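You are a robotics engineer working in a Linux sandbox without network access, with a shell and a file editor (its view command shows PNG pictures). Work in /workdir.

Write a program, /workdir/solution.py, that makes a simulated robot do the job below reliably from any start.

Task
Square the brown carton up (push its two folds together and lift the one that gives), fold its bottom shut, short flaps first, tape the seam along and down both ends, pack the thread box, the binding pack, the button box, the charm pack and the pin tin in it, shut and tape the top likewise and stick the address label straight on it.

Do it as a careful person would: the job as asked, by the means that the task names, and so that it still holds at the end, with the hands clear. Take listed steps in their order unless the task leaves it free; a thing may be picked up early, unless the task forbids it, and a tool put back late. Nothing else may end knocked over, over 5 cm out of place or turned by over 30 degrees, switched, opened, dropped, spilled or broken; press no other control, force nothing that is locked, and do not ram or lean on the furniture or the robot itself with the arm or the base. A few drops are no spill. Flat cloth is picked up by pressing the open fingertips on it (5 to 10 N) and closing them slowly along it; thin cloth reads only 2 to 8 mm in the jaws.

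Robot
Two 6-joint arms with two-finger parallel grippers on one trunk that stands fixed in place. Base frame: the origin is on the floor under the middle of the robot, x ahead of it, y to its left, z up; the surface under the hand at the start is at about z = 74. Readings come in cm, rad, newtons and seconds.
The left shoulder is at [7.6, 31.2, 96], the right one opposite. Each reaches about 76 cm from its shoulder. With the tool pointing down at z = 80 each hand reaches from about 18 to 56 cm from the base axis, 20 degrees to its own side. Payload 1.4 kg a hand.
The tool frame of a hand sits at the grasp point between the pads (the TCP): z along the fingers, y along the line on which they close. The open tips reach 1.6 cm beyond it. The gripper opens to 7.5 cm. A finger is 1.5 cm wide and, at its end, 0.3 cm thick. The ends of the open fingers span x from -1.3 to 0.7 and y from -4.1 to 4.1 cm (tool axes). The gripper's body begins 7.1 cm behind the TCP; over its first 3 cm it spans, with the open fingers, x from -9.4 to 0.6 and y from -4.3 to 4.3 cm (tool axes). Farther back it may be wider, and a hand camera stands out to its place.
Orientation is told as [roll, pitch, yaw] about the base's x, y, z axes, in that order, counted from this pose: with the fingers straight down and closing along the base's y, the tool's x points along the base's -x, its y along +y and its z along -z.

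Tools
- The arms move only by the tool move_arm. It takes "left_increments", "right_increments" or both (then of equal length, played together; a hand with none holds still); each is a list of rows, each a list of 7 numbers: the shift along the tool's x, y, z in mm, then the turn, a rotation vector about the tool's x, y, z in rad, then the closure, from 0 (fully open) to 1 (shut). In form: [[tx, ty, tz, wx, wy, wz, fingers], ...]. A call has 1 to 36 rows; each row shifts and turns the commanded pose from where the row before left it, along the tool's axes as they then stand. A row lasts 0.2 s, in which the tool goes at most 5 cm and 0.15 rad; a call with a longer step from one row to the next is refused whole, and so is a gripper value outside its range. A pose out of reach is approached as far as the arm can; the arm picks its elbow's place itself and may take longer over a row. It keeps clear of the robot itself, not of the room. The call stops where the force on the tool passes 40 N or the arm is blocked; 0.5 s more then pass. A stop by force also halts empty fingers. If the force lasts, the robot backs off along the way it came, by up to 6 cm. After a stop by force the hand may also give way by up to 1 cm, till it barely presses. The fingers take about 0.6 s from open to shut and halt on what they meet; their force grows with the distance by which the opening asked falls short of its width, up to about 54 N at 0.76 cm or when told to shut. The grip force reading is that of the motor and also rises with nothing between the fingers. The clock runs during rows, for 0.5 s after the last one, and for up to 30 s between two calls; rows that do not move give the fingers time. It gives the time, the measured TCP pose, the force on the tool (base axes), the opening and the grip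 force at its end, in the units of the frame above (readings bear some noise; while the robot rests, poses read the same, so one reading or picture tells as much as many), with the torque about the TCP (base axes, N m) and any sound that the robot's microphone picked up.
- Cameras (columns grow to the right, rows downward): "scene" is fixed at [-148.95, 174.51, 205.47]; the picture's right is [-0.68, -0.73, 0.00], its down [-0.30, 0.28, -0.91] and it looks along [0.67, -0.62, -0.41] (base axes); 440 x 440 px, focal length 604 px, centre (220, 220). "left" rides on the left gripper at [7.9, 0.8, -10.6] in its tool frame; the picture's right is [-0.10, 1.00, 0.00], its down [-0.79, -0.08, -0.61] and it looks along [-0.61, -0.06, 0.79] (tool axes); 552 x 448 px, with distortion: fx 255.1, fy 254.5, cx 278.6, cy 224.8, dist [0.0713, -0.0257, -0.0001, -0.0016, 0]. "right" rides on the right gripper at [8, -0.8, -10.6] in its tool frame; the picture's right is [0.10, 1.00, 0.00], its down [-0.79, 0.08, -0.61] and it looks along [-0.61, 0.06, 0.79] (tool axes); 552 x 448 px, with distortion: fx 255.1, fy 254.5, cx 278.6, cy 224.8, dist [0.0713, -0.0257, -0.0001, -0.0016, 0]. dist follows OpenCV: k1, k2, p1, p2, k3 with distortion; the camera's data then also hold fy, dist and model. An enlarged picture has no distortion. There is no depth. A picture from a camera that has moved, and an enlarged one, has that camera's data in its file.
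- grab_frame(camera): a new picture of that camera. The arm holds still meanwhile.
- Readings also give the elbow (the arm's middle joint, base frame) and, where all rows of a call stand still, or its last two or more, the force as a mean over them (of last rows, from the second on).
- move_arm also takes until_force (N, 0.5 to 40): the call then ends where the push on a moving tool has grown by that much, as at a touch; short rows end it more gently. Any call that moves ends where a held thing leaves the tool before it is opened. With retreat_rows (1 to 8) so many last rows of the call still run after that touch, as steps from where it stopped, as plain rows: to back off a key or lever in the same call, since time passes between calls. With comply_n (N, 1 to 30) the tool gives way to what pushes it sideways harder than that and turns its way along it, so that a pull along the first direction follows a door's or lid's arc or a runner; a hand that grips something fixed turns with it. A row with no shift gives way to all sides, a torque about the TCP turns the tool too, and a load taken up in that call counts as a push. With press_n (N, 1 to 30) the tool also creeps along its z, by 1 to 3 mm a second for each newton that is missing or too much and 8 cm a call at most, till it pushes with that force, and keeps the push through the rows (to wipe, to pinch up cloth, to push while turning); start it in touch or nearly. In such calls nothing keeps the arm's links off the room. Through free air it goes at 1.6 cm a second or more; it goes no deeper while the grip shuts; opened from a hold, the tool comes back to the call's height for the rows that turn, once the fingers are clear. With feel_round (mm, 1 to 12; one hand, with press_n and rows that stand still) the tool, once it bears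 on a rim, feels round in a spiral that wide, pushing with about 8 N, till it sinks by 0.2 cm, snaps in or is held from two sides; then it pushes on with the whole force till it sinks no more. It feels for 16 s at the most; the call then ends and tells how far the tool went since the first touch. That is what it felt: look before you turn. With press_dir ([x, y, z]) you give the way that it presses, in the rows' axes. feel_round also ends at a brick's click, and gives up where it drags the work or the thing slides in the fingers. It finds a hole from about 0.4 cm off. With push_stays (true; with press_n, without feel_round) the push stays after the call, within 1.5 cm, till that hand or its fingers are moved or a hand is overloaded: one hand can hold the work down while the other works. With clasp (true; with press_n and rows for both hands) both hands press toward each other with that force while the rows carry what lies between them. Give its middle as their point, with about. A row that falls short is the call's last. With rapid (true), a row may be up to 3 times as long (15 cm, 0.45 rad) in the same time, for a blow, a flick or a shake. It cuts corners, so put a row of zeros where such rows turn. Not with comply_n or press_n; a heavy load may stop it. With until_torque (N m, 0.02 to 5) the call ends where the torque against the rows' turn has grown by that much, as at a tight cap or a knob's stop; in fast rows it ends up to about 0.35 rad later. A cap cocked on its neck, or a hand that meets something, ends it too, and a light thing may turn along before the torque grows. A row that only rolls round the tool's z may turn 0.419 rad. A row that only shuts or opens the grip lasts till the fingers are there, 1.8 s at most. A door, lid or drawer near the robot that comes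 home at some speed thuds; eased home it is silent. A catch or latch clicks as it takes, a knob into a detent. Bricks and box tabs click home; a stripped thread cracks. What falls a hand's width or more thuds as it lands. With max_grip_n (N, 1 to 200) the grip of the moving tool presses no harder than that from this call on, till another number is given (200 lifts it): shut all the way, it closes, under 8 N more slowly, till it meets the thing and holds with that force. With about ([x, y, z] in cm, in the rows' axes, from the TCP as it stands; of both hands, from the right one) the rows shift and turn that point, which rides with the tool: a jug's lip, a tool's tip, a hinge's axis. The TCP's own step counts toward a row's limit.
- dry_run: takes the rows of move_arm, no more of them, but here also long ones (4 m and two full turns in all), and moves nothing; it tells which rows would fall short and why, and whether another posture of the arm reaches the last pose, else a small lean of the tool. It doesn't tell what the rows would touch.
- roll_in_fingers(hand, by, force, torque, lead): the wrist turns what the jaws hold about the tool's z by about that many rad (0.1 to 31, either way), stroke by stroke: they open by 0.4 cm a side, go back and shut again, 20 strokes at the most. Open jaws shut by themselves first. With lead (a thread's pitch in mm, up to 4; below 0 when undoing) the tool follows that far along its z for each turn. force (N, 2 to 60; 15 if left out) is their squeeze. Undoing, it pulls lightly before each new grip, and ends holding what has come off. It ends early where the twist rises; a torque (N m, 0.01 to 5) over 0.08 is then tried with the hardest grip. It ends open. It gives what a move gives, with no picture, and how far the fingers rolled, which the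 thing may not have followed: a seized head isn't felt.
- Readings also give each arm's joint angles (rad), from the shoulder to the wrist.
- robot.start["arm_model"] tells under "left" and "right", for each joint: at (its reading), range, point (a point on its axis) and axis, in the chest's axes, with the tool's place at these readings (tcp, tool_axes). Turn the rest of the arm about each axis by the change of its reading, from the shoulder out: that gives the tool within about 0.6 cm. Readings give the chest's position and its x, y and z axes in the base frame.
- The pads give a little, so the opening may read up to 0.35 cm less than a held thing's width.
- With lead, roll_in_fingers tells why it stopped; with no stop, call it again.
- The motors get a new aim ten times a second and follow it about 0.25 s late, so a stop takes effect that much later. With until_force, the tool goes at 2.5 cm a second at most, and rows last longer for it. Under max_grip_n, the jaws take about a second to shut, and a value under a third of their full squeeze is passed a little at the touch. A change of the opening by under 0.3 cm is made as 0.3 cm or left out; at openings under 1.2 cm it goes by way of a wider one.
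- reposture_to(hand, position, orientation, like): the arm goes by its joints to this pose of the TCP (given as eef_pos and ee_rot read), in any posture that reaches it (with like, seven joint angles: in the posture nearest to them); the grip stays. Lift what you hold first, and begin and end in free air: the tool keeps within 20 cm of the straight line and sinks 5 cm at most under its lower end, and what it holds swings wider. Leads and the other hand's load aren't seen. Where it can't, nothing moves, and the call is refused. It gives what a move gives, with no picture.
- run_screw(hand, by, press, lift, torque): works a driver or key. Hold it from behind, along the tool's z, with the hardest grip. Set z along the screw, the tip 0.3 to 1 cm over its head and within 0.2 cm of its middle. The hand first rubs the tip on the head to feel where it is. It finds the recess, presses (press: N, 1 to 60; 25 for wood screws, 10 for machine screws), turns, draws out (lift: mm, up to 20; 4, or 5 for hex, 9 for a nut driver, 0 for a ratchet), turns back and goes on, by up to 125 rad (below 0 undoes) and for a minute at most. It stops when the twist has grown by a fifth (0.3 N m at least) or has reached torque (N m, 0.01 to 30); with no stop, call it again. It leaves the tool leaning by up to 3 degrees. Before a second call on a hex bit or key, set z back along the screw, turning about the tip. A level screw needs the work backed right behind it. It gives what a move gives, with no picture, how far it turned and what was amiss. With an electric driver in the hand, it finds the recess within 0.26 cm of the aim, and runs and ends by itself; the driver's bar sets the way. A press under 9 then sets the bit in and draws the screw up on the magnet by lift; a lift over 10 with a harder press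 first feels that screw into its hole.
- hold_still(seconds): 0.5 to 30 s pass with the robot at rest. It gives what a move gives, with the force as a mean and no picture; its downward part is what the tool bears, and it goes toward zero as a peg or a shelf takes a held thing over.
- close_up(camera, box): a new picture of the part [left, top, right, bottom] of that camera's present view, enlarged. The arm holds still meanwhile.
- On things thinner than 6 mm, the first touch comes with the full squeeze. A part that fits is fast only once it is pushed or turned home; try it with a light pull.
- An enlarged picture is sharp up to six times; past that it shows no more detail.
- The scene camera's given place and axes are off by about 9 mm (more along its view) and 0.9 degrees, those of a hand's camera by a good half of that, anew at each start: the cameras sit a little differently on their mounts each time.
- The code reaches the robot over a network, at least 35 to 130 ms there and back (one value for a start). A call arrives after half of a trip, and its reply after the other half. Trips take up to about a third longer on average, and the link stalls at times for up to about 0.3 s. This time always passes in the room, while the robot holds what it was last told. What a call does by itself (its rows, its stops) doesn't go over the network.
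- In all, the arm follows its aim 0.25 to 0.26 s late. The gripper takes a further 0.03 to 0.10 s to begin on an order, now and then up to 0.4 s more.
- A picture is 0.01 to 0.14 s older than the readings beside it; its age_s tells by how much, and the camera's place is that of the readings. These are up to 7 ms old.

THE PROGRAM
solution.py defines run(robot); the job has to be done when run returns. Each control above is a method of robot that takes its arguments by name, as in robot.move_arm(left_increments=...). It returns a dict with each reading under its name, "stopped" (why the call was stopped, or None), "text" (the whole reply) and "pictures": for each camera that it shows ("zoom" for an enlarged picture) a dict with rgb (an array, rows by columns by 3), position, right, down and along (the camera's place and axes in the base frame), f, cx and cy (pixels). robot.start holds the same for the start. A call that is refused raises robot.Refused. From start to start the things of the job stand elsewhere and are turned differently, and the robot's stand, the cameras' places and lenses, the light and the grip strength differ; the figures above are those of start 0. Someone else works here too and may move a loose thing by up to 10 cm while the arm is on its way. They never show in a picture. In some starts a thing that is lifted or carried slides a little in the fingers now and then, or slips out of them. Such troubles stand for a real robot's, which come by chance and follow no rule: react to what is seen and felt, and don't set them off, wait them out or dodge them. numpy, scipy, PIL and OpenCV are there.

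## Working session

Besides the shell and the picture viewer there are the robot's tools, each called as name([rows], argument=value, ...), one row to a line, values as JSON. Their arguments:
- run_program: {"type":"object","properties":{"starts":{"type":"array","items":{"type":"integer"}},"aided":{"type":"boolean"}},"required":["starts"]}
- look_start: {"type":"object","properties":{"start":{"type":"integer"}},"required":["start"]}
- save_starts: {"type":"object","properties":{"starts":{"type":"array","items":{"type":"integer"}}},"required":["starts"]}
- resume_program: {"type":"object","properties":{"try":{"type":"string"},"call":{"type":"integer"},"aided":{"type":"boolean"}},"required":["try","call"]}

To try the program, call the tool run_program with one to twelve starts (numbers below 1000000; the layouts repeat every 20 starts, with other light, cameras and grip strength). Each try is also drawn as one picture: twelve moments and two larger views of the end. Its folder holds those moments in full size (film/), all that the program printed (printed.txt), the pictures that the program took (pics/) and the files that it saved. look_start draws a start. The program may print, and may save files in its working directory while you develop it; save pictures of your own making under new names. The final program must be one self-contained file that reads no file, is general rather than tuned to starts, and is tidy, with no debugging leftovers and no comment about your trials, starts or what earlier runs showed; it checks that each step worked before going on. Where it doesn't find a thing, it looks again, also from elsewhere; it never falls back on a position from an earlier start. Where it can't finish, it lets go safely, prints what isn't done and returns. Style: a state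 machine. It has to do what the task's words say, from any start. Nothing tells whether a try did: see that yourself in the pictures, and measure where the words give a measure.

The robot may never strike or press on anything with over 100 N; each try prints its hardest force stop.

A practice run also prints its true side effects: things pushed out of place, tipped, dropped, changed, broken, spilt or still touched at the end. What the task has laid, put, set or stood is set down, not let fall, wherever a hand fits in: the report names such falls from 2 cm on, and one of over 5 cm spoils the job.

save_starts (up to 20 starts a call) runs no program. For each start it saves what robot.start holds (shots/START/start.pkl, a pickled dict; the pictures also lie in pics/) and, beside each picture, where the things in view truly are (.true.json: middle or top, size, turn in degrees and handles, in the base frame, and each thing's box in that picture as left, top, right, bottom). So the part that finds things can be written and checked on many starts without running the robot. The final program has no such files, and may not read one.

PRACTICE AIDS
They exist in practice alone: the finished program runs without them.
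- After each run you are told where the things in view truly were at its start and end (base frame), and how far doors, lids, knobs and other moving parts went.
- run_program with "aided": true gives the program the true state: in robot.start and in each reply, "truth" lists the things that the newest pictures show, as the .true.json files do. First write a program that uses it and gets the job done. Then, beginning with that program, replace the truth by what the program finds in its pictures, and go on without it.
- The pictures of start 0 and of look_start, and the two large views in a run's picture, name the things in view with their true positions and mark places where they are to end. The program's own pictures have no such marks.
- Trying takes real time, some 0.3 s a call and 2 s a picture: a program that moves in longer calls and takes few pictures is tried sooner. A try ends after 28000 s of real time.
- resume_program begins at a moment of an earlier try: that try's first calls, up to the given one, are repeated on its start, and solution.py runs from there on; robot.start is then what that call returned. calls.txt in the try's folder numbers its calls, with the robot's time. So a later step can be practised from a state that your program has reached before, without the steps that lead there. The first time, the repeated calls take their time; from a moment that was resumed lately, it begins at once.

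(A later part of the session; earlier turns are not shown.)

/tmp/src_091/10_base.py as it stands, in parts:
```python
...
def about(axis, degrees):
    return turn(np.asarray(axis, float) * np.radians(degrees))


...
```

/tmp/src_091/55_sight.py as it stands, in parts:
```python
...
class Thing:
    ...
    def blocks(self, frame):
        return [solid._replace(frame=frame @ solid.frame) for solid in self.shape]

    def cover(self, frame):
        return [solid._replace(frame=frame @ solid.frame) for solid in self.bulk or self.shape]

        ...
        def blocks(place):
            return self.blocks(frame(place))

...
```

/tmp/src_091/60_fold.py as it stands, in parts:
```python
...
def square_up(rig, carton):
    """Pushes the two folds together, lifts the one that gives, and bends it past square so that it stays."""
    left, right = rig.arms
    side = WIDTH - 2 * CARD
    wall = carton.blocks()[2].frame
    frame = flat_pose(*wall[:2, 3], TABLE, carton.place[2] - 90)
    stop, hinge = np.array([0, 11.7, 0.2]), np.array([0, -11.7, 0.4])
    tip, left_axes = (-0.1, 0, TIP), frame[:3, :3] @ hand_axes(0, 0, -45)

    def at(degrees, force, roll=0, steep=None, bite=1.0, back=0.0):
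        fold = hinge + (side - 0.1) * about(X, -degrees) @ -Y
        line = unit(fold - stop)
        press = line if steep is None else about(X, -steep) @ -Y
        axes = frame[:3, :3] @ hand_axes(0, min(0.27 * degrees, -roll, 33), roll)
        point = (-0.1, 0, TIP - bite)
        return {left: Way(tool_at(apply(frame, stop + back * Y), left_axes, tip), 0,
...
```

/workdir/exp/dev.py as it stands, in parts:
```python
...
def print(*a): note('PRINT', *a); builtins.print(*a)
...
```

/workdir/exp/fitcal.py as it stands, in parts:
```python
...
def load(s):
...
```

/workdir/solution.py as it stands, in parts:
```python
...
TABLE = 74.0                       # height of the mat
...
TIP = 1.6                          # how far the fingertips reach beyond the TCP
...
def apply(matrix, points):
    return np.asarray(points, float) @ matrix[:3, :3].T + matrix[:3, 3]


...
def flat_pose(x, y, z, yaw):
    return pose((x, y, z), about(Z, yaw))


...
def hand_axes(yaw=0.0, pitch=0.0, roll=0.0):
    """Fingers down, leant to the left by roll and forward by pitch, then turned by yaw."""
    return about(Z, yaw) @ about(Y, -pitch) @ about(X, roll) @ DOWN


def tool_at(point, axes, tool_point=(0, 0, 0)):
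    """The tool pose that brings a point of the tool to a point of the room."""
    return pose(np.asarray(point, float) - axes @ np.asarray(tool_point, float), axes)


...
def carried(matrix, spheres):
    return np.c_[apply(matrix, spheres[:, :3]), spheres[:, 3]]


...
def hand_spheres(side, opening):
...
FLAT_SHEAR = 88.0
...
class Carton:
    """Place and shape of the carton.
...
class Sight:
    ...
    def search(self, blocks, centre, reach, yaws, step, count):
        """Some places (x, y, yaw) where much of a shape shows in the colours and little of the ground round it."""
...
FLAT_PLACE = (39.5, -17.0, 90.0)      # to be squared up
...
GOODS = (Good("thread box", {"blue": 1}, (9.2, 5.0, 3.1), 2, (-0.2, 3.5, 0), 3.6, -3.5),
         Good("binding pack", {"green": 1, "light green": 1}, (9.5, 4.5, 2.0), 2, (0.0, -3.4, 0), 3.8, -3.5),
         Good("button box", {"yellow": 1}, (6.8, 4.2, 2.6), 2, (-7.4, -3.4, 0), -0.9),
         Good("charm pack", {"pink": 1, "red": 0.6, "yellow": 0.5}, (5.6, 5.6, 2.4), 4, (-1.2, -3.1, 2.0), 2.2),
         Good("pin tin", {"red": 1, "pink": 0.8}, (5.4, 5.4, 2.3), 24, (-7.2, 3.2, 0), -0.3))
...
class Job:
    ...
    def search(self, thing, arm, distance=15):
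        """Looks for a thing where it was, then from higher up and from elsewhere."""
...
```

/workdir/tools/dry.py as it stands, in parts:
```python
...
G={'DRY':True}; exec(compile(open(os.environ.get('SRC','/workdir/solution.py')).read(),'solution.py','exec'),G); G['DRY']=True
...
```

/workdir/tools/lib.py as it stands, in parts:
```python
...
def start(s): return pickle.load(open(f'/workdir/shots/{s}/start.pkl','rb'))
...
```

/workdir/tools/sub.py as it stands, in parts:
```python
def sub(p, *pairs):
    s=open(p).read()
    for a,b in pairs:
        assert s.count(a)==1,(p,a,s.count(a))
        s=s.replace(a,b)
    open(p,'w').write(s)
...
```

View /workdir/v/a.png

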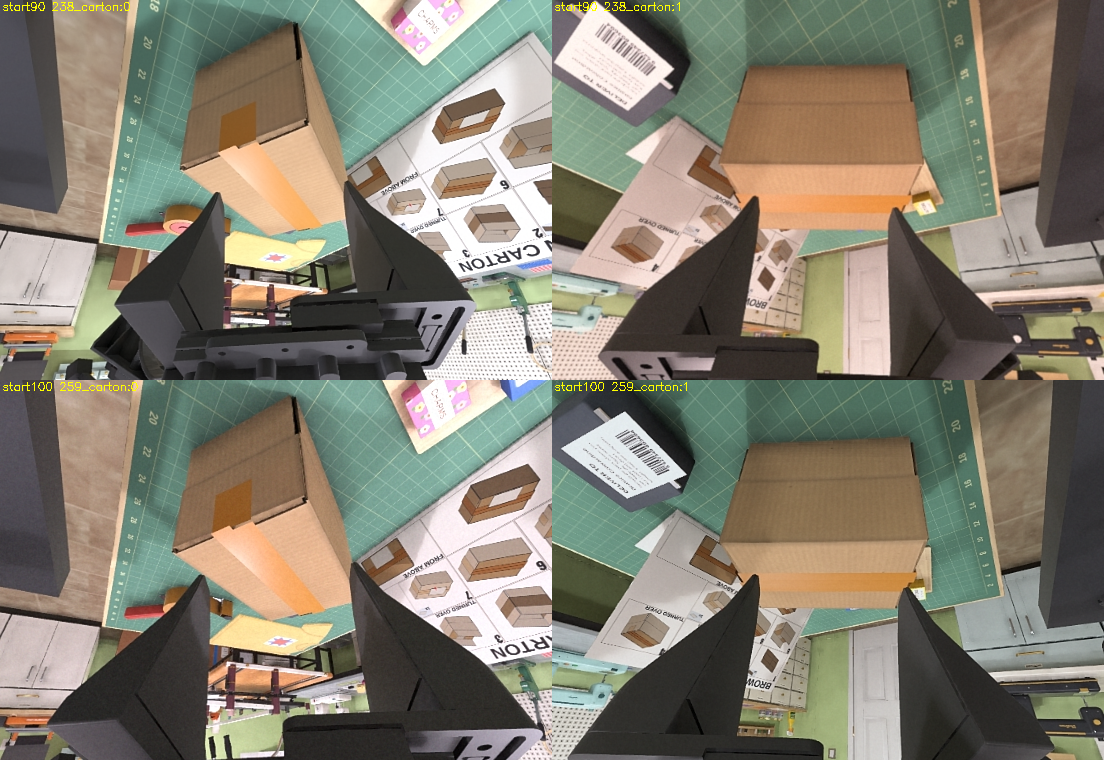

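```bash
cd /workdir && cat tools/dry.py; sed -n 1,44p exp/truth.py | cut -c1-260; sed -n 58,100p exp/truth.py | cut -c1-260
```

```text
"""kinematics-only run of solution.py"""
import glob,json,pickle,sys,os,numpy as np
D='/tmp/dry'+os.environ.get('FAULT',''); os.makedirs(D,exist_ok=True); os.chdir(D)
if os.path.exists('log.txt'): os.remove('log.txt')
G={'DRY':True}; exec(compile(open(os.environ.get('SRC','/workdir/solution.py')).read(),'solution.py','exec'),G); G['DRY']=True
from scipy.spatial.transform import Rotation
class Fake:
    class Refused(Exception): pass
    def __init__(s):
        n=os.environ.get('S','16'); s.start=pickle.load(open(f'/workdir/shots/{n}/start.pkl','rb')); s.start['truth']=[t for k in('13',n) for f in glob.glob(f'/workdir/shots/{k}/pics/*.true.json') for t in json.load(open(f))['things']]; s.arms={n:G['Arm'](n,s.start) for n in('left','right')}
        s.cmd={n:a.read for n,a in s.arms.items()}; s.op={n:7.5 for n in s.arms}; s.t=0; s.worst={}; s.held={}
    def reply(s):
        r={'text':'heard: rip','stopped':None,'time_s':round(s.t,1),'pictures':{}}
        for n,a in s.arms.items():
            q,m=a.solve(a.seat@s.cmd[n]); r[n+'_joint angles']=np.insert(q,2,0); r[n+'_eef_pos']=s.cmd[n][:3,3]
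            r[n+'_ee_rot']=Rotation.from_matrix(s.cmd[n][:3,:3]@G['DOWN']).as_euler('xyz'); r[n+'_opening']=s.op[n]; r[n+'_wrist_force']=[0,0,0]; r[n+'_grasp_force']=0; r[n+'_torque']=[0,0,0]
        return r
    def move_arm(s,**k):
        for n in s.arms:
            for row in k.get(n+'_increments',[]):
                s.cmd[n]=s.cmd[n]@G['pose'](np.array(row[:3])/10,G['turn'](row[3:6])); s.op[n]=7.5*(1-row[6])
                if s.op[n]>s.held.get(n,0): s.held[n]=0
                s.op[n]=max(s.op[n],s.held.get(n,0))
        s.t+=0.5+0.2*max(len(k.get(n+'_increments',[])) for n in s.arms); return s.reply()
    def reposture_to(s,**k): return s.reply()
    def hold_still(s,seconds): s.t+=seconds; return s.reply()
rows0=G['Rig'].rows; SEEN={}
def rows(self,arm,ways,counts):
    r=rows0(self,arm,ways,counts); SEEN[arm.name]=r[1]; return r
G['Rig'].rows=rows; move0=G['Rig'].move
COUNT={}
def move(self,paths,*a,**k):
    if 'FAULT' in os.environ:
        fr=sys._getframe(1)
        while fr.f_code.co_name!='run' or 'self' not in fr.f_locals: fr=fr.f_back
        key=fr.f_locals['self'].key(fr.f_locals['state']); COUNT[key]=COUNT.get(key,0)+1
        if COUNT[key]==int(os.environ['FAULT']) and key[2] not in('recover','survey','inspect'): raise G['Trouble']('fault at %s:%d'%(sys._getframe(1).f_code.co_name,sys._getframe(1).f_lineno))
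        return move0(self,paths,*a,**k)
    SEEN.clear(); before={x.name:(None,x.goal,None,x.closure) for x in self.arms}; r=move0(self,paths,*a,**k); n=max(len(v) for v in SEEN.values()); w={}
    room={**{k:v for k,v in self.things.items() if k!='carton' and sys._getframe(1).f_code.co_name!='grip' and k.split()[-1] not in sys._getframe(1).f_code.co_name and 'good' not in sys._getframe(1).f_code.co_name},'plate':G['FURNITURE'][1:3],'board':G['FURNITURE'][3:]}
    for i in range(n):
        S={}
        for x in self.arms:
            st=SEEN[x.name][i] if x.name in SEEN else before[x.name]; E=x.eased(st[1],x.point); S[x.name]=G['body'](x,E,7.5*(1-st[3])); m=(6-np.degrees(G['gap'](E,st[1])[1]))/10
            if x.name in SEEN:
                w[x.name+' eased6']=min(w.get(x.name+' eased6',9),m*10)
                if S[x.name] is not None:
                    for key,b in room.items(): w[x.name+' '+key]=min(w.get(x.name+' '+key,9),G['distance_to_blocks'](S[x.name],b))
                    if 'carton' in self.things and sys._getframe(1).f_code.co_name=='travel':
                        T=S[x.name]; T=T[np.linalg.norm(T[:,:3]-st[1][:3,3],axis=1)>5.5]; w[x.name+' carton']=min(w.get(x.name+' carton',9),G['distance_to_blocks'](T,self.things['carton'])+.4)
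        if all(v is not None for v in S.values()): w['arms']=min(w.get('arms',9),G['distance_between'](S['left'],S['right'])-.5)
    for i in range(n):
        C=[G['body'](x,x.seat@(SEEN[x.name][i][0] if x.name in SEEN else x.command),7.5*(1-x.closure)) for x in self.arms]
        if all(c is not None for c in C):
            n0=len(self.right.cargo); R=np.delete(C[1],np.s_[len(C[1])-17-n0:len(C[1])-17],0)
            w['links-4']=min(w.get('links-4',9),G['distance_between'](C[0][-13:],R)-4,G['distance_between'](C[0],R[-13:])-4)
    if sys._getframe(1).f_code.co_name!='travel':
        for k,v in w.items():
            if v<G.setdefault('WORST',{}).get(k,(9,))[0]: G['WORST'][k]=(round(float(v),1),next(f.function for f in __import__('inspect').stack()[1:] if f.function not in('insist','grip','roll','lay','lift','lift_off','seize')))
    bad={k:round(float(v),1) for k,v in w.items() if v<0.6}
    if bad:
        import traceback; print('WARN',[(f.name,f.lineno) for f in traceback.extract_stack()[:-1] if f.filename=='solution.py'][-2:],bad)
    return r
G['Rig'].move=move
now0=G['Arm'].now; G['Arm'].now=lambda a: a.goal if hasattr(a,'goal') else now0(a)
G['Calibration'].settle=lambda s,v:True
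grip0=G['Rig'].grip
def grip(self,o,**k):
    r=grip0(self,o,**k); import inspect; fr=inspect.stack()[1]
    if fr.function=='seize': a=fr.frame.f_locals['arm']; a.opening=f.held[a.name]=fr.frame.f_locals['thing'].width
    if fr.function=='pinch_flap': a=fr.frame.f_locals['hand']; a.opening=f.held[a.name]=.26
    return r
G['Rig'].grip=grip
f=Fake()
if 'true_carton' in G: G['DEV']['place']=G['true_carton']({t['name']:t for fn in glob.glob('/workdir/shots/%s/pics/*.true.json'%os.environ.get('S','16')) for t in json.load(open(fn))['things']},G['Carton'](G['FLAT_PLACE'],True,88))[0].place
G['run'](f); print('dry ok, t=%.0f'%f.t)
TRUE = {'tape gun': 'red tape gun'}
DEV['off'] = np.zeros(3)
_fit_carton = fit_carton
def fit_carton(sight, guess, reach, turn_by):
    if DRY: return (guess.but(place=DEV.get('place', guess.place)) if len(sight) > 2 else guess), 1.0
    c, q = _fit_carton(sight, guess, reach, turn_by); t, res = true_carton(seen(sight.views), guess)
    keep('carton', sight.views, guess=guess.__dict__, true=t and t.__dict__, res=res, found=c.__dict__)
    if t and len(sight.views) > 6: DEV['off'] = np.r_[(c.place - t.place)[:2], 0]; note('frame off', DEV['off'])
    note('carton', tell(c), 'q', q, *(('| err', c.place - t.place - DEV['off'], 'sh %.0f' % (c.shear - t.shear), (c.flaps - t.flaps).round(), 'res', res) if t else ()))
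    return c, q
if DRY: Sight = lambda views, *a: views
_find = Thing.find
def find(self, views, centre=(0, 0), reach=np.inf, screens=(), ground=0.0):
    name = TRUE.get(self.name, self.name)
    if DRY and self is GUN and os.environ.get('FLIP') and DEV.setdefault('flips', []).append(1) is None and len(DEV['flips']) == 1: return None
    if DRY and self is OVERTURNED_GUN: return flat_pose(*eval(os.environ['FLIP'])[:2], GUN_LEVEL, eval(os.environ['FLIP'])[2])
    if DRY: return DEV['job'].carton.frame @ LABEL_ON_CARTON if self is LABEL and ground else true_flat(DEV['truth'][name], None, 1, 90 * (self is LABEL)) if len(views) > 2 else DEV['job'].places[self.name]
    global note; keepnote = note; said = []; note = lambda *a: said.extend(a)
    try: f = _find(self, views, centre, reach, screens, ground)
    finally: note = keepnote
    t = seen(views).get(name); e = None if f is None or not t else np.r_[f[:3, 3] - t['centre'] - DEV['off'], wrap(heading(f) - t['yaw'] - 90 * (self is LABEL), 360 / self.turns) * (self.turns < 9)]
    odd = f is None or e is None or np.abs(e / (.35, .35, .2, 2.5)).max() > 1
    if len(views) < 6 and (odd or self in (GUN, LABEL)): keep('find', views, name=self.name, centre=centre, reach=reach, ground=ground)
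    if odd or self in (GUN, LABEL): note(*said, 'NONE' if f is None else '', 'err', e, *(('true', t['centre'], t['yaw'], 'tilt', t['tilt']) if odd and t else ()))
    return f
Thing.find = find
_init = Job.__init__
def init(self, robot): _init(self, robot); DEV['job'] = self
Job.__init__ = init
def spy_on(tag, arm, name, own):
    """look and log where a held thing is in the hand"""
    if DRY: return
    v = DEV['rig'].look(arm); t = v.truth.get(name); keep(tag, [v], name=name, own=own)
    if t: F = arm.now() @ own; note('   held', tag, name, 'off', F[:3, :3].T @ (np.array(t['centre']) + DEV['off'] - F[:3, 3]), 'tilt', t['tilt'], 'yaw', wrap(t['yaw'] - heading(F), 90), arm.opening)
_patch_inside = patch_inside
def patch_inside(v, good, carton):
    job = DEV['job']
    if DRY: return np.zeros((0, 2)) if good is not job.goods[0] or not job.stowed else np.full((100, 2), -2.0 if job.visits[job.key(job.shove)] else -5.0)
    if good is job.goods[0] and not hasattr(v, 'told_of'):
        v.told_of = 1; keep('inside', [v], carton=carton.__dict__, name=good.name); c, res = true_carton(v.truth, carton); K = (c if res < 1 else carton).frame
        note('   inside', *[g.name.split()[0] + fmt(np.r_[apply(inverse(K), t['centre']), wrap(t['yaw'] - heading(K), 180), t['tilt']].round(1)) for g in GOODS for t in [v.truth.get(g.name)] if t and t['centre'][1] < 4], 'moved', K[:3, 3] + DEV['off'] - carton
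    return _patch_inside(v, good, carton)
if DRY: label_shows = lambda view, frame: False
if DRY: tape_shows = lambda views, carton: True
_press_label = press_label
def press_label(rig, frame):
    _press_label(rig, frame)
    if DRY: return
    shot('label', frame[:3, 3], 16); t = DEV['truth']['address label']; note('   label', apply(inverse(frame), t['centre'] + DEV['off']), wrap(t['yaw'] + 90 - heading(frame)), t['foot_top_z'])
```

```bash
cd /workdir && python3 - <<'E'
import json,glob,numpy as np
for s in list(range(10))+[10]:
    T={}
    for f in glob.glob(f'shots/{s}/pics/*.true.json')+glob.glob(f'shots/{s}/*.true.json'):
        d=json.load(open(f)); d=d if isinstance(d,list) else d.get('things',d)
        for t in d: T[t['name']]=t
    print(s,*['%s %s %s;'%(n.split()[-1],np.round(T[n]['centre'][:2],1),round(T[n]['yaw'])) if n in T else n+' -' for n in ('brown carton','order board','label feeder','red tape gun')])
print(sorted(T))
E
cat src/66_label.py src/25_space.py; sed -n 1,58p src/62_gun.py
```

```text
0 brown carton - board [48.4 20.2] -103; feeder [ 62.6 -30.8] -102; gun [ 44.8 -47.2] 2;
1 carton [ 37.  -10.2] -81; order board - label feeder - red tape gun -
2 carton [41.9 -9.5] -107; board [47.4 20. ] -89; label feeder - red tape gun -
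3 carton [ 36.3 -10.1] -96; order board - label feeder - red tape gun -
4 carton [37.5 -6.2] -102; board [47.  20.5] -90; label feeder - red tape gun -
5 carton [43.6 -6.7] -124; board [47.  20.5] -90; label feeder - red tape gun -
6 carton [40.9 -4.7] -93; order board - label feeder - red tape gun -
7 brown carton - board [46.2 19.3] -80; label feeder - gun [ 44.8 -47.3] -4;
8 carton [40.3 -9.4] -90; order board - label feeder - red tape gun -
9 carton [36.2 -6.3] -60; board [47.9 22.8] -90; label feeder - gun [ 42.2 -48. ] 0;
10 brown carton - order board - label feeder - red tape gun -
['address label', 'binding pack', 'brown carton back bottom flap', 'brown carton back wall', 'brown carton front bottom flap', 'brown carton front top flap', 'brown carton inside', 'brown carton left bottom flap', 'brown carton left top flap', 'brown carton left wall', 'brown carton right bottom flap', 'brown carton right wall', 'button box', 'charm pack', 'pin tin', 'thread box']


# ---------------------------------------------------------------- the label

# Its frame lies in its middle, with x pointing away from the end that overhangs the feeder.
LABEL_LENGTH = 11.4
LABEL = Thing("address label", {"white": 1.0}, [block(np.eye(4), (11.6, 7.7, 0.02))], TABLE + 7.5, 2,
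              bulk=[block(np.eye(4), (11.8, 12, 7.5), (2.6, 0, -3.8))])   # the feeder under it
LABEL_PINCH = -4.3
LABEL_SPHERES = np.vstack([beads((x, 0, 2), (x, 2.5, 11.5), 1, 5) for x in (-3.3, -0.3, 2.7)])   # in the tool's frame
LABEL_ON_CARTON = flat_pose(0, 3.9, LONG_HINGE + CARD / 2, 180)   # beside the seam


def pinch(frame, swing, along=LABEL_PINCH, rise=0.0, back=0.0):
    """The tool's pose with one finger under the label and one over it; the arm is swung aside by so many degrees."""
    axes = about(Z, swing) @ about(Y, 22) @ np.array([-Y, -Z, X]).T
    return frame @ tool_at((along, 0, rise) - back * about(Z, swing) @ X, axes, FINGERTIP)


def label_shows(view, frame):
    return Sight([view], LABEL.colours).filled(LABEL.blocks(frame)) > 0


def take_label(rig, frame):
    """Pinches the label's free end and peels it off; returns the swing of the grip."""
    hand = rig.right

    def room(swing):
        tools = [pinch(frame, swing, back=back) for back in (0, 4)]
        return min(2.0, *(rig.clearance(hand, tool, 3, skip=(LABEL.name,)) for tool in tools))

    swing = max((0, 6, -6, 12, -12, 18), key=room)
    rig.go({hand: Way(pinch(frame, swing, back=4.2), 3)})
    rig.move({hand: pinch(frame, swing)}, speed=4, rest=1)
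    rig.grip({hand: 0})
    rig.move({hand: [pinch(frame, swing, rise=9), pinch(frame, swing, rise=12, back=1.5)]}, speed=4)
    note("label", swing, hand.opening)
    if label_shows(rig.look(hand), frame):
        raise Trouble("the label has not come off the feeder")
    hand.hold(LABEL, pinch(np.eye(4), swing), LABEL_SPHERES)
    return swing


def on_label(frame, x, y, rise, force=0.0):
    return touch(frame, (x, y, rise), frame[:3, :3] @ hand_axes(80, -13, -18), -force * Z, 0)


def lay_label(rig, frame, swing):
    """Sets the label's far end down first, and lets go of the near end while the left hand holds it."""
    left, right = rig.arms
    free = LABEL_LENGTH / 2 - LABEL_PINCH + 0.25

    def held(degrees):
        cos, sin = np.cos(np.radians(degrees)), np.sin(np.radians(degrees))
        return pinch(frame, swing, LABEL_LENGTH / 2 - free * cos, free * sin)

    rig.go({right: shifted(held(35), 4 * Z)}, speed=12)
    for degrees in (35, 25, 12, 3.5):
        rig.move({right: held(degrees)}, speed=3, rest=1)
    right.hold(None)
    rig.go({left: on_label(frame, 2, 0, 3)})
    rig.move({left: [on_label(frame, 2, 0, 0.3), on_label(frame, 2, 0, 0.3, 10)]}, speed=4)
    rig.move({right: Way(held(4), 1.2)}, rest=2)
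    rig.move({right: [pinch(frame, swing, rise=1, back=1), pinch(frame, swing, rise=1, back=5)]}, speed=3)
    rig.move({right: pinch(frame, swing, rise=5, back=8)})
    lift_off(rig, [left])
    rig.go({arm: rest_pose(arm) for arm in rig.arms})


def press_label(rig, frame):
    """Dabs the label down all over; rubbing it would drag the carton along."""
    spots = [(x, y * (-1) ** row) for row, x in enumerate(np.linspace(4.7, -4.7, 6)) for y in (-2.5, 0, 2.5)]
    rig.go({rig.left: on_label(frame, *spots[0], 3)})
    rig.move({rig.left: [on_label(frame, *spot, rise, force) for spot in spots
                         for rise, force in ((1.3, 0), (0.3, 8), (0.3, 8), (1.3, 0))]}, speed=6)
    lift_off(rig, [rig.left])


# ---------------------------------------------------------------- room to move

def beads(start, end, radius, count):
    """A row of spheres (x, y, z, radius)."""
    return np.c_[np.linspace(start, end, count), np.full(count, radius)]


def carried(matrix, spheres):
    return np.c_[apply(matrix, spheres[:, :3]), spheres[:, 3]]


Block = namedtuple("Block", "frame half sides")


def block(frame, size, centre=(0, 0, 0), sides=4):
    """A box or, with many sides, a drum."""
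    return Block(frame @ pose(centre), np.asarray(size, float) / 2, sides)


@lru_cache(maxsize=None)
def hand_spheres(side, opening):
    rows = [beads((-4.4, 0, -12), (-4.4, 0, -17), 3.1, 3), beads((-1, 0, -13), (6, 0.6 * side, -11), 0.6, 3),
            [(8.9, 0.8 * side, -11.6, 2.1)]]
    rows += [beads((-7.8, y, -8.0), (-1.0, y, -8.0), 1.6, 3) for y in (-2.7, 0, 2.7)]
    rows += [beads((x, y, -6.8), (x, y, -8.6), 0.4, 2) for x in (-9, 0.2) for y in (-3.9, 3.9)]
    for up, front, thickness in ((0.3, -1.2, 0.3), (1.6, -2, 0.55), (3.4, -3.5, 1), (5.2, -5.4, 1.6), (7, -9.4, 2.5)):
        for sign in (-1, 1):
            y = sign * (opening / 2 + thickness - 0.3)
            rows.append(beads((0.3, y, TIP - up), (front + 0.3, y, TIP - up), 0.3, 2 + int(-front / 2.5)))
    return np.vstack(rows)


def body(arm, tool, opening):
    """Spheres that cover an arm and what it carries, or None where it cannot take the pose."""
    angles, room = arm.solve(tool)
    if room < 0.02:
        return None
    outward, across, up = (arm.seat[:3, :3] @ turn(-arm.side * angles[0] * Z)).T
    upper, fore, ahead = (outward * np.sin(dip) + up * np.cos(dip) for dip in np.cumsum(angles[1:4]))
    back = np.cross(ahead, across)
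    base = apply(arm.seat, arm.base)
    elbow = base + 2 * outward + UPPER_ARM * upper
    knuckle = apply(tool, -WRIST_TO_TCP)
    wrist = knuckle - WRIST * ahead
    hand = np.vstack([hand_spheres(arm.side, round(opening, 1)), arm.cargo])
    return np.vstack([carried(tool, hand), beads(knuckle + 4 * back, knuckle + 6.5 * back, 3.2, 2),
                      beads(wrist, wrist + 4 * back + 3 * ahead, 3.4, 2), beads(wrist - 23 * fore, wrist, 3.8, 7),
                      beads(elbow - 1.5 * across, elbow + 1.5 * across, 4.4, 2),
                      beads(elbow, (elbow + base) / 2, 4.0, 4)])


def distance_to_blocks(spheres, blocks):
    frames, halves = np.array([b.frame for b in blocks]), np.array([b.half for b in blocks])
    beyond = np.abs((spheres[None, :, :3] - frames[:, None, :3, 3]) @ frames[:, :3, :3]) - halves[:, None]
    outside = np.linalg.norm(np.maximum(beyond, 0), axis=2) + np.minimum(beyond.max(2), 0)
    return (outside - spheres[:, 3]).min()


def distance_between(a, b):
    return (cdist(a[:, :3], b[:, :3]) - a[:, 3:] - b[:, 3]).min()


FURNITURE = [block(np.eye(4), (80, 200, 20), (63, 0, TABLE - 10)),              # table
             block(np.eye(4), (34, 80, 20), (0, 0, 76)),                        # stand that bears the arms
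             block(np.eye(4), (10, 10, 80), (0, 0, 130)),                       # mast
             block(pose((66, 0, TABLE), about(Y, 20)), (20, 44, 34), (10, 0, 17))]  # instruction board


# ---------------------------------------------------------------- the tape gun

# Its frame lies in its middle, with x toward the roller and z up while it lies on its side.
ROLLER, ROLLER_RADIUS = np.array([14.15, -5.05, 0.0]), 1.2
BLADE = np.array([13.0, -2.6, 0.0])
GUN_LEVEL = TABLE + 2.9
GUN_WEIGHT, GUN_BALANCE = 4.3, np.array([2.5, 0.5, 0.0])
FOREHAND = pose((-5.6, -1.75, -0.2), hand_axes(0, 25, 0))     # the grip that reaches it where it is kept
BACKHAND = pose((-5.0, -1.75, -0.7), hand_axes(180, -6, 0))   # the grip that can tape
GUN_PARK = flat_pose(38, -55, GUN_LEVEL, 40)                  # where both grips reach it
GUN_SPHERES = np.vstack(
    [beads((-14.3, -1.75, z), (-3, -1.75, z), 1.2, 6) for z in (-0.7, 0.7)]
    + [[(3.6 + 4.4 * np.cos(a), 0.9 + 4.4 * np.sin(a), z, 1.0) for a in np.arange(0, 6.28, 0.63)] for z in (-1.9, 1.9)]
    + [beads((-4, -2.7, -2.6), (11, -4.6, -2.6), 0.3, 6), beads(ROLLER - 1.7 * Z, ROLLER + 1.7 * Z, ROLLER_RADIUS, 3)])
GUN = Thing("tape gun", {"red": 1.0, "tape": 1.0}, level=GUN_LEVEL, turns=1, width=2.2,
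            shape=[block(np.eye(4), (12.8, 1.85, 3), (-8.8, -1.75, 0)),
                   block(np.eye(4), (10.6, 10.6, 4.7), (3.6, 0.95, 0.2), 24)],
            bulk=[block(np.eye(4), (13, 2.2, 3.8), (-8.9, -1.75, 0)),
                  block(np.eye(4), (10.7, 10.7, 5.8), (3.6, 0.9, 0)),
                  block(np.eye(4), (7, 5, 5.8), (12, -3.8, 0))])
# After a fall it may lie on its other side, with its metal plate up.
OVERTURNED_GUN = Thing(GUN.name, {**GUN.colours, "grey": 1.0, "wood": 0.5}, level=GUN_LEVEL, turns=1,
                       shape=[block(np.eye(4), (12.8, 1.85, 3), (-8.8, 1.75, -0.8)),
                              block(np.eye(4), (10.6, 10.6, 4.7), (3.6, -0.95, -0.1), 24),
                              block(flat_pose(1.3, 0.4, 2.6, 0), (10.2, 5.8, 0.2)),
                              block(flat_pose(7.75, 0.7, 2.6, 41.5), (6.5, 3.3, 0.2)),
                              block(flat_pose(4.2, 2.9, 2.6, 4.2), (16, 2, 0.2))])


def gun_over(carton, along, height, tilt):
    """The gun's pose with its roller in the plane of the seam and its handle raised by tilt degrees."""
    axes = about(Y, -tilt) @ np.array([-X, Z, Y]).T
    return carton @ tool_at((along, 0, height), axes, ROLLER)


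def gun_room(rig, frame, grip):
    """How much room the hand has to take the gun at a place or to lay it there; below 0 it cannot."""
    tools = [frame @ grip @ pose((0, 0, -back)) for back in (0, 6)] + [shifted(frame @ grip, 5 * Z)]
    return min(min(10 * rig.right.solve(tool)[1] - 0.3, rig.clearance(rig.right, tool, 4.5, (GUN.name,), True) + 0.5)
               for tool in tools)


def hold_gun(hand, grip):
    hand.hold(GUN, grip, carried(inverse(grip), GUN_SPHERES), (GUN_WEIGHT, apply(inverse(grip), GUN_BALANCE)))


def grip_gun(rig, frame, grip, force=200):
    hand, tool = rig.right, frame @ grip
    rig.go({hand: Way(tool @ pose((0, 0, -6)), 4.5)})
    rig.move({hand: tool}, speed=8)
    rig.seize(hand, GUN, force)
    hold_gun(hand, grip)


def hang_gun(rig, frame):
    """Lifts the overturned gun by the end of its handle, so lightly that it swings down in the fingers.
```

```bash
cd /workdir && python3 - <<'E'
exec(open('tools/sub.py').read())
sub('tools/dry.py',
("D='/tmp/dry'+os.environ.get('FAULT','')","D='/tmp/dry'+os.environ.get('FAULT','')+('R'+os.environ['RAND'] if 'RAND' in os.environ else '')"),
("G['run'](f); print","""if 'RAND' in os.environ:
    R=np.random.default_rng(int(os.environ['RAND'])); T={t['name']:t for k in(13,16,10,11,12,14,15,17,18,19) for fn in glob.glob('/workdir/shots/%s/pics/*.true.json'%k) for t in json.load(open(fn))['things']}
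    fp,ap=G['flat_pose'],G['apply']; WIDE=float(os.environ.get('WIDE',1))
    def mv(names,about,dx,dy,a):
        M=fp(about[0]+dx,about[1]+dy,0,a)@fp(-about[0],-about[1],0,0)
        return {n:{**T[n],'centre':list(ap(M,np.array(T[n]['centre'],float))),'yaw':T[n]['yaw']+a} for n in names}
    def rim(bl): P=G['outline'](bl); return P
    while True:
        u=R.uniform(-1,1,12)*np.array([4.2,4.2,36,2.8,2.8,14,2.8,2.8,28,2.8,2.8,12])*WIDE
        N={**mv(['order board']+[g.name for g in G['GOODS']],(47,20.5),*u[3:6]),**mv(['address label'],(62.5,-31),*u[6:9]),**mv(['red tape gun'],(44.9,-47),*u[9:12])}
        place=np.array([39.5,-16.5,90])+u[:3]
        B=[G['Carton'](place,True,88).blocks(),G['BOARD'].cover(G['true_flat'](N['order board'],None)),G['LABEL'].cover(G['true_flat'](N['address label'],None,1,90)),G['GUN'].cover(G['true_flat'](N['red tape gun'],None)),G['FURNITURE'][1:]]
        P=[np.c_[rim(b)[:,:2],np.full(len(rim(b)),74.3),np.zeros(len(rim(b)))] for b in B[:4]]
        if all(G['distance_to_blocks'](P[i],B[j])>0.2 for i in range(4) for j in range(5) if i!=j): break
    f.start['truth']=list({**T,**N}.values()); G['DEV']['place']=place; print('LAYOUT',np.round(u,1).tolist())
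G['run'](f); print"""))
E
grep -n "def outline" -A10 src/55_sight.py; time RAND=1 python3 tools/dry.py | cut -c1-200 | tail -20
```

```text
31:def outline(blocks):
32-    return np.vstack([apply(solid.frame, form(solid)[2]) for solid in blocks])
33-
34-
35-def hidden(eye, points, blocks):
36-    """Which points lie behind or within a block."""
37-    covered = np.zeros(len(points), bool)
38-    for solid in blocks:
39-        normals, distances = form(solid)[:2]
40-        back = inverse(solid.frame)
41-        start = normals @ apply(back, eye) - distances + 0.03
LAYOUT [-1.4, 2.4, -14.2, -0.3, -2.0, -2.7, -1.7, -1.3, 14.0, -1.2, -0.1, 11.5]
WARN [('square', 2238), ('square_up', 1332)] {'left pin tin': 0.1}
WARN [('square', 2238), ('square_up', 1335)] {'left pin tin': 0.1}
WARN [('square', 2238), ('square_up', 1336)] {'left pin tin': 0.1}
WARN [('take_good', 1820), ('insist', 739)] {'left order board': 0.3}
WARN [('take_good', 1820), ('insist', 739)] {'left order board': 0.4}
WARN [('take_good', 1820), ('insist', 739)] {'left order board': 0.3}
WARN [('take_good', 1820), ('insist', 739)] {'left order board': 0.4}
WARN [('take_good', 1820), ('insist', 739)] {'left order board': 0.3}
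WARN [('press_label', 2569), ('press_label', 1973)] {'left eased6': 0.6}
WARN [('press_label', 1975), ('lift_off', 1261)] {'left eased6': 0.6}
dry ok, t=1180
real	0m19.445s
user	0m19.473s
sys	0m0.133s
```

```bash
cd /workdir && mkdir -p /tmp/rand && cp solution.py /tmp/rand/sol.py && cat > tools/rand.sh <<'E'
#!/bin/bash
# rand.sh FROM TO : dry runs on random layouts
cp /workdir/solution.py /tmp/rand/sol.py
seq $1 $2 | xargs -P 2 -I{} sh -c 'OMP_NUM_THREADS=1 RAND={} SRC=/tmp/rand/sol.py python3 /workdir/tools/dry.py > /tmp/rand/{}.txt 2>&1; cp /tmp/dryR{}/log.txt /tmp/rand/{}.log; rm -rf /tmp/dryR{}'
E
chmod +x tools/rand.sh; cat > tools/randsum.py <<'E'
import glob,re,sys,ast,collections
a,b=int(sys.argv[1]),int(sys.argv[2]); W=collections.defaultdict(list)
for i in range(a,b+1):
    try: t=open(f'/tmp/rand/{i}.txt').read()
    except: continue
    tr=[l for l in t.split('\n') if l.startswith(('Trouble','Not done','Error'))]
    if tr or 'dry ok' not in t: print(i,re.search('LAYOUT (.*)',t)[1],len(tr),tr[0][:110] if tr else t[-200:], '|',tr[-1][:50] if tr else '')
    w={}
    for m in re.finditer(r"WARN \[\('(\w+)', \d+\), \('(\w+)', \d+\)\] (\{.*\})",t):
        for k,v in ast.literal_eval(m[3]).items(): w[m[1],m[2],k]=min(w.get((m[1],m[2],k),9),v)
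    for k,v in w.items(): W[k].append((v,i))
for k,v in sorted(W.items(),key=lambda kv:min(kv[1])):
    if min(v)[0]<0.1: print(*k,len(v),sum(x<0 for x,_ in v),sorted(v)[:5])
E
timeout 570 tools/rand.sh 1 56; python3 tools/randsum.py 1 56
```

```text
Traceback (most recent call last):
  File "/workdir/tools/randsum.py", line 7, in <module>
    if tr or 'dry ok' not in t: print(i,re.search('LAYOUT (.*)',t)[1],len(tr),tr[0][:110] if tr else t[-200:], '|',tr[-1][:50] if tr else '')
                                        ~~~~~~~~~~~~~~~~~~~~~~~~~~^^^
TypeError: 'NoneType' object is not subscriptable
```

```bash
cd /workdir && sleep 25; sed -i "s/    except: continue/    except: continue\n    if 'LAYOUT' not in t: print(i,'empty',t[-100:]); continue/" tools/randsum.py; python3 tools/randsum.py 1 56; pgrep -fa dry.py | head
```

```text
55 empty 
56 empty 
square square_up left pin tin 40 2 [(-0.2, 11), (-0.1, 34), (0.1, 1), (0.1, 5), (0.1, 9)]
square square_up left charm pack 19 0 [(0.0, 5), (-0.0, 12), (-0.0, 15), (-0.0, 16), (0.0, 20)]
```

```bash
cd /workdir && grep -h "LAYOUT\|square_up" /tmp/rand/11.txt /tmp/rand/34.txt /tmp/rand/5.txt | cut -c1-150; python3 - <<'E'
exec(open('/workdir/solution.py').read().split('# ======== dev helpers')[0])
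np.set_printoptions(precision=2,suppress=True)
c=Carton(FLAT_PLACE,True,FLAT_SHEAR); wall=c.blocks()[2].frame
frame=flat_pose(*wall[:2,3],TABLE,0); tool=tool_at(apply(frame,(0,11.7,.2)),hand_axes(0,0,-45),(-.1,0,TIP))
S=carried(tool,hand_spheres(1,0.0)); S=np.c_[S,S[:,2]-S[:,3]-TABLE]; print(tool[:3,3]); print(S[(S[:,4]<4.2)&(S[:,1]>5)])
print(GOODS[4].cover(flat_pose(41,14.5,75.7,0)))
E
```

```text
LAYOUT [-3.1, -0.0, 7.3, -2.6, -2.0, 12.0, -2.4, -2.1, 25.1, 0.7, -0.7, 0.3]
WARN [('square', 2238), ('square_up', 1332)] {'left charm pack': 0.2, 'left pin tin': -0.2}
WARN [('square', 2238), ('square_up', 1335)] {'left charm pack': 0.3, 'left pin tin': -0.0}
WARN [('square', 2238), ('square_up', 1336)] {'left charm pack': 0.4, 'left pin tin': 0.1}
LAYOUT [0.3, -2.8, -0.7, 2.5, -2.7, 2.8, 2.5, -0.6, -9.6, 0.3, -1.9, -11.0]
WARN [('square', 2238), ('square_up', 1332)] {'left pin tin': -0.1}
WARN [('square', 2238), ('square_up', 1335)] {'left pin tin': 0.2}
WARN [('square', 2238), ('square_up', 1336)] {'left pin tin': 0.4}
LAYOUT [2.6, 2.6, 1.1, -1.2, -2.5, -3.3, -0.5, -2.5, -25.3, 2.8, 0.9, -6.4]
WARN [('square', 2238), ('square_up', 1332)] {'left charm pack': 0.1, 'left pin tin': 0.1}
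WARN [('square', 2238), ('square_up', 1335)] {'left charm pack': 0.0, 'left pin tin': 0.1}
WARN [('square', 2238), ('square_up', 1336)] {'left charm pack': 0.0, 'left pin tin': 0.1}
[39.4   3.83 75.33]
[[47.2  11.39 79.08  1.6   3.48]
 [43.8  11.39 79.08  1.6   3.48]
 [40.4  11.39 79.08  1.6   3.48]
 [48.4  11.39 77.38  0.4   2.98]
 [39.2  11.39 77.38  0.4   2.98]
 [39.1   5.59 76.11  0.3   1.81]
 [40.85  5.59 76.11  0.3   1.81]
 [42.6   5.59 76.11  0.3   1.81]
 [39.1   7.29 76.96  0.3   2.66]
 [40.9   7.29 76.96  0.3   2.66]
 [42.7   7.29 76.96  0.3   2.66]
 [44.5   7.29 76.96  0.3   2.66]
 [39.1   9.2  77.59  0.3   3.29]
 [41.45  9.2  77.59  0.3   3.29]
 [43.8   9.2  77.59  0.3   3.29]
 [46.15  9.2  77.59  0.3   3.29]
 [48.5   9.2  77.59  0.3   3.29]]
[Block(frame=array([[ 1. ,  0. ,  0. , 41. ],
       [ 0. ,  1. ,  0. , 14.5],
       [ 0. ,  0. ,  1. , 75.7],
       [ 0. ,  0. ,  0. ,  1. ]]), half=array([2.7 , 2.7 , 1.15]), sides=24)]
```

```bash
cd /workdir && sed -i 's/hand_axes(0, 0, -45)/hand_axes(0, 0, -41)/' src/60_fold.py && tools/b.sh exp/truth.py | tail -1; WIDE=1.45 timeout 540 tools/rand.sh 101 146; sleep 5; python3 tools/randsum.py 101 146
```

```text
dry ok, t=1148
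103 [-0.4, 0.2, -35.1, 1.8, 3.3, -17.1, -2.7, 2.2, -35.7, 1.5, 1.9, 13.8] 7 Trouble in stick_label: no free way for the right hand. | Not done: stick the label on.
111 [-4.7, -1.5, -2.1, 2.3, -2.5, 11.9, -1.1, 2.8, -33.1, 0.5, 0.4, -9.4] 7 Trouble in stick_label: no free way for the right hand. | Not done: stick the label on.
travel_dev travel right eased6 1 1 [(-6.5, 128)]
stick_label take_label right eased6 1 1 [(-5.9, 128)]
take_label grip right eased6 1 1 [(-2.9, 128)]
square square_up left order board 3 1 [(-0.5, 101), (0.4, 111), (0.5, 106)]
take_good insist left order board 46 0 [(0.0, 114), (0.0, 145), (0.2, 101), (0.2, 103), (0.2, 104)]
drag insist left eased6 1 0 [(0.0, 123)]
```

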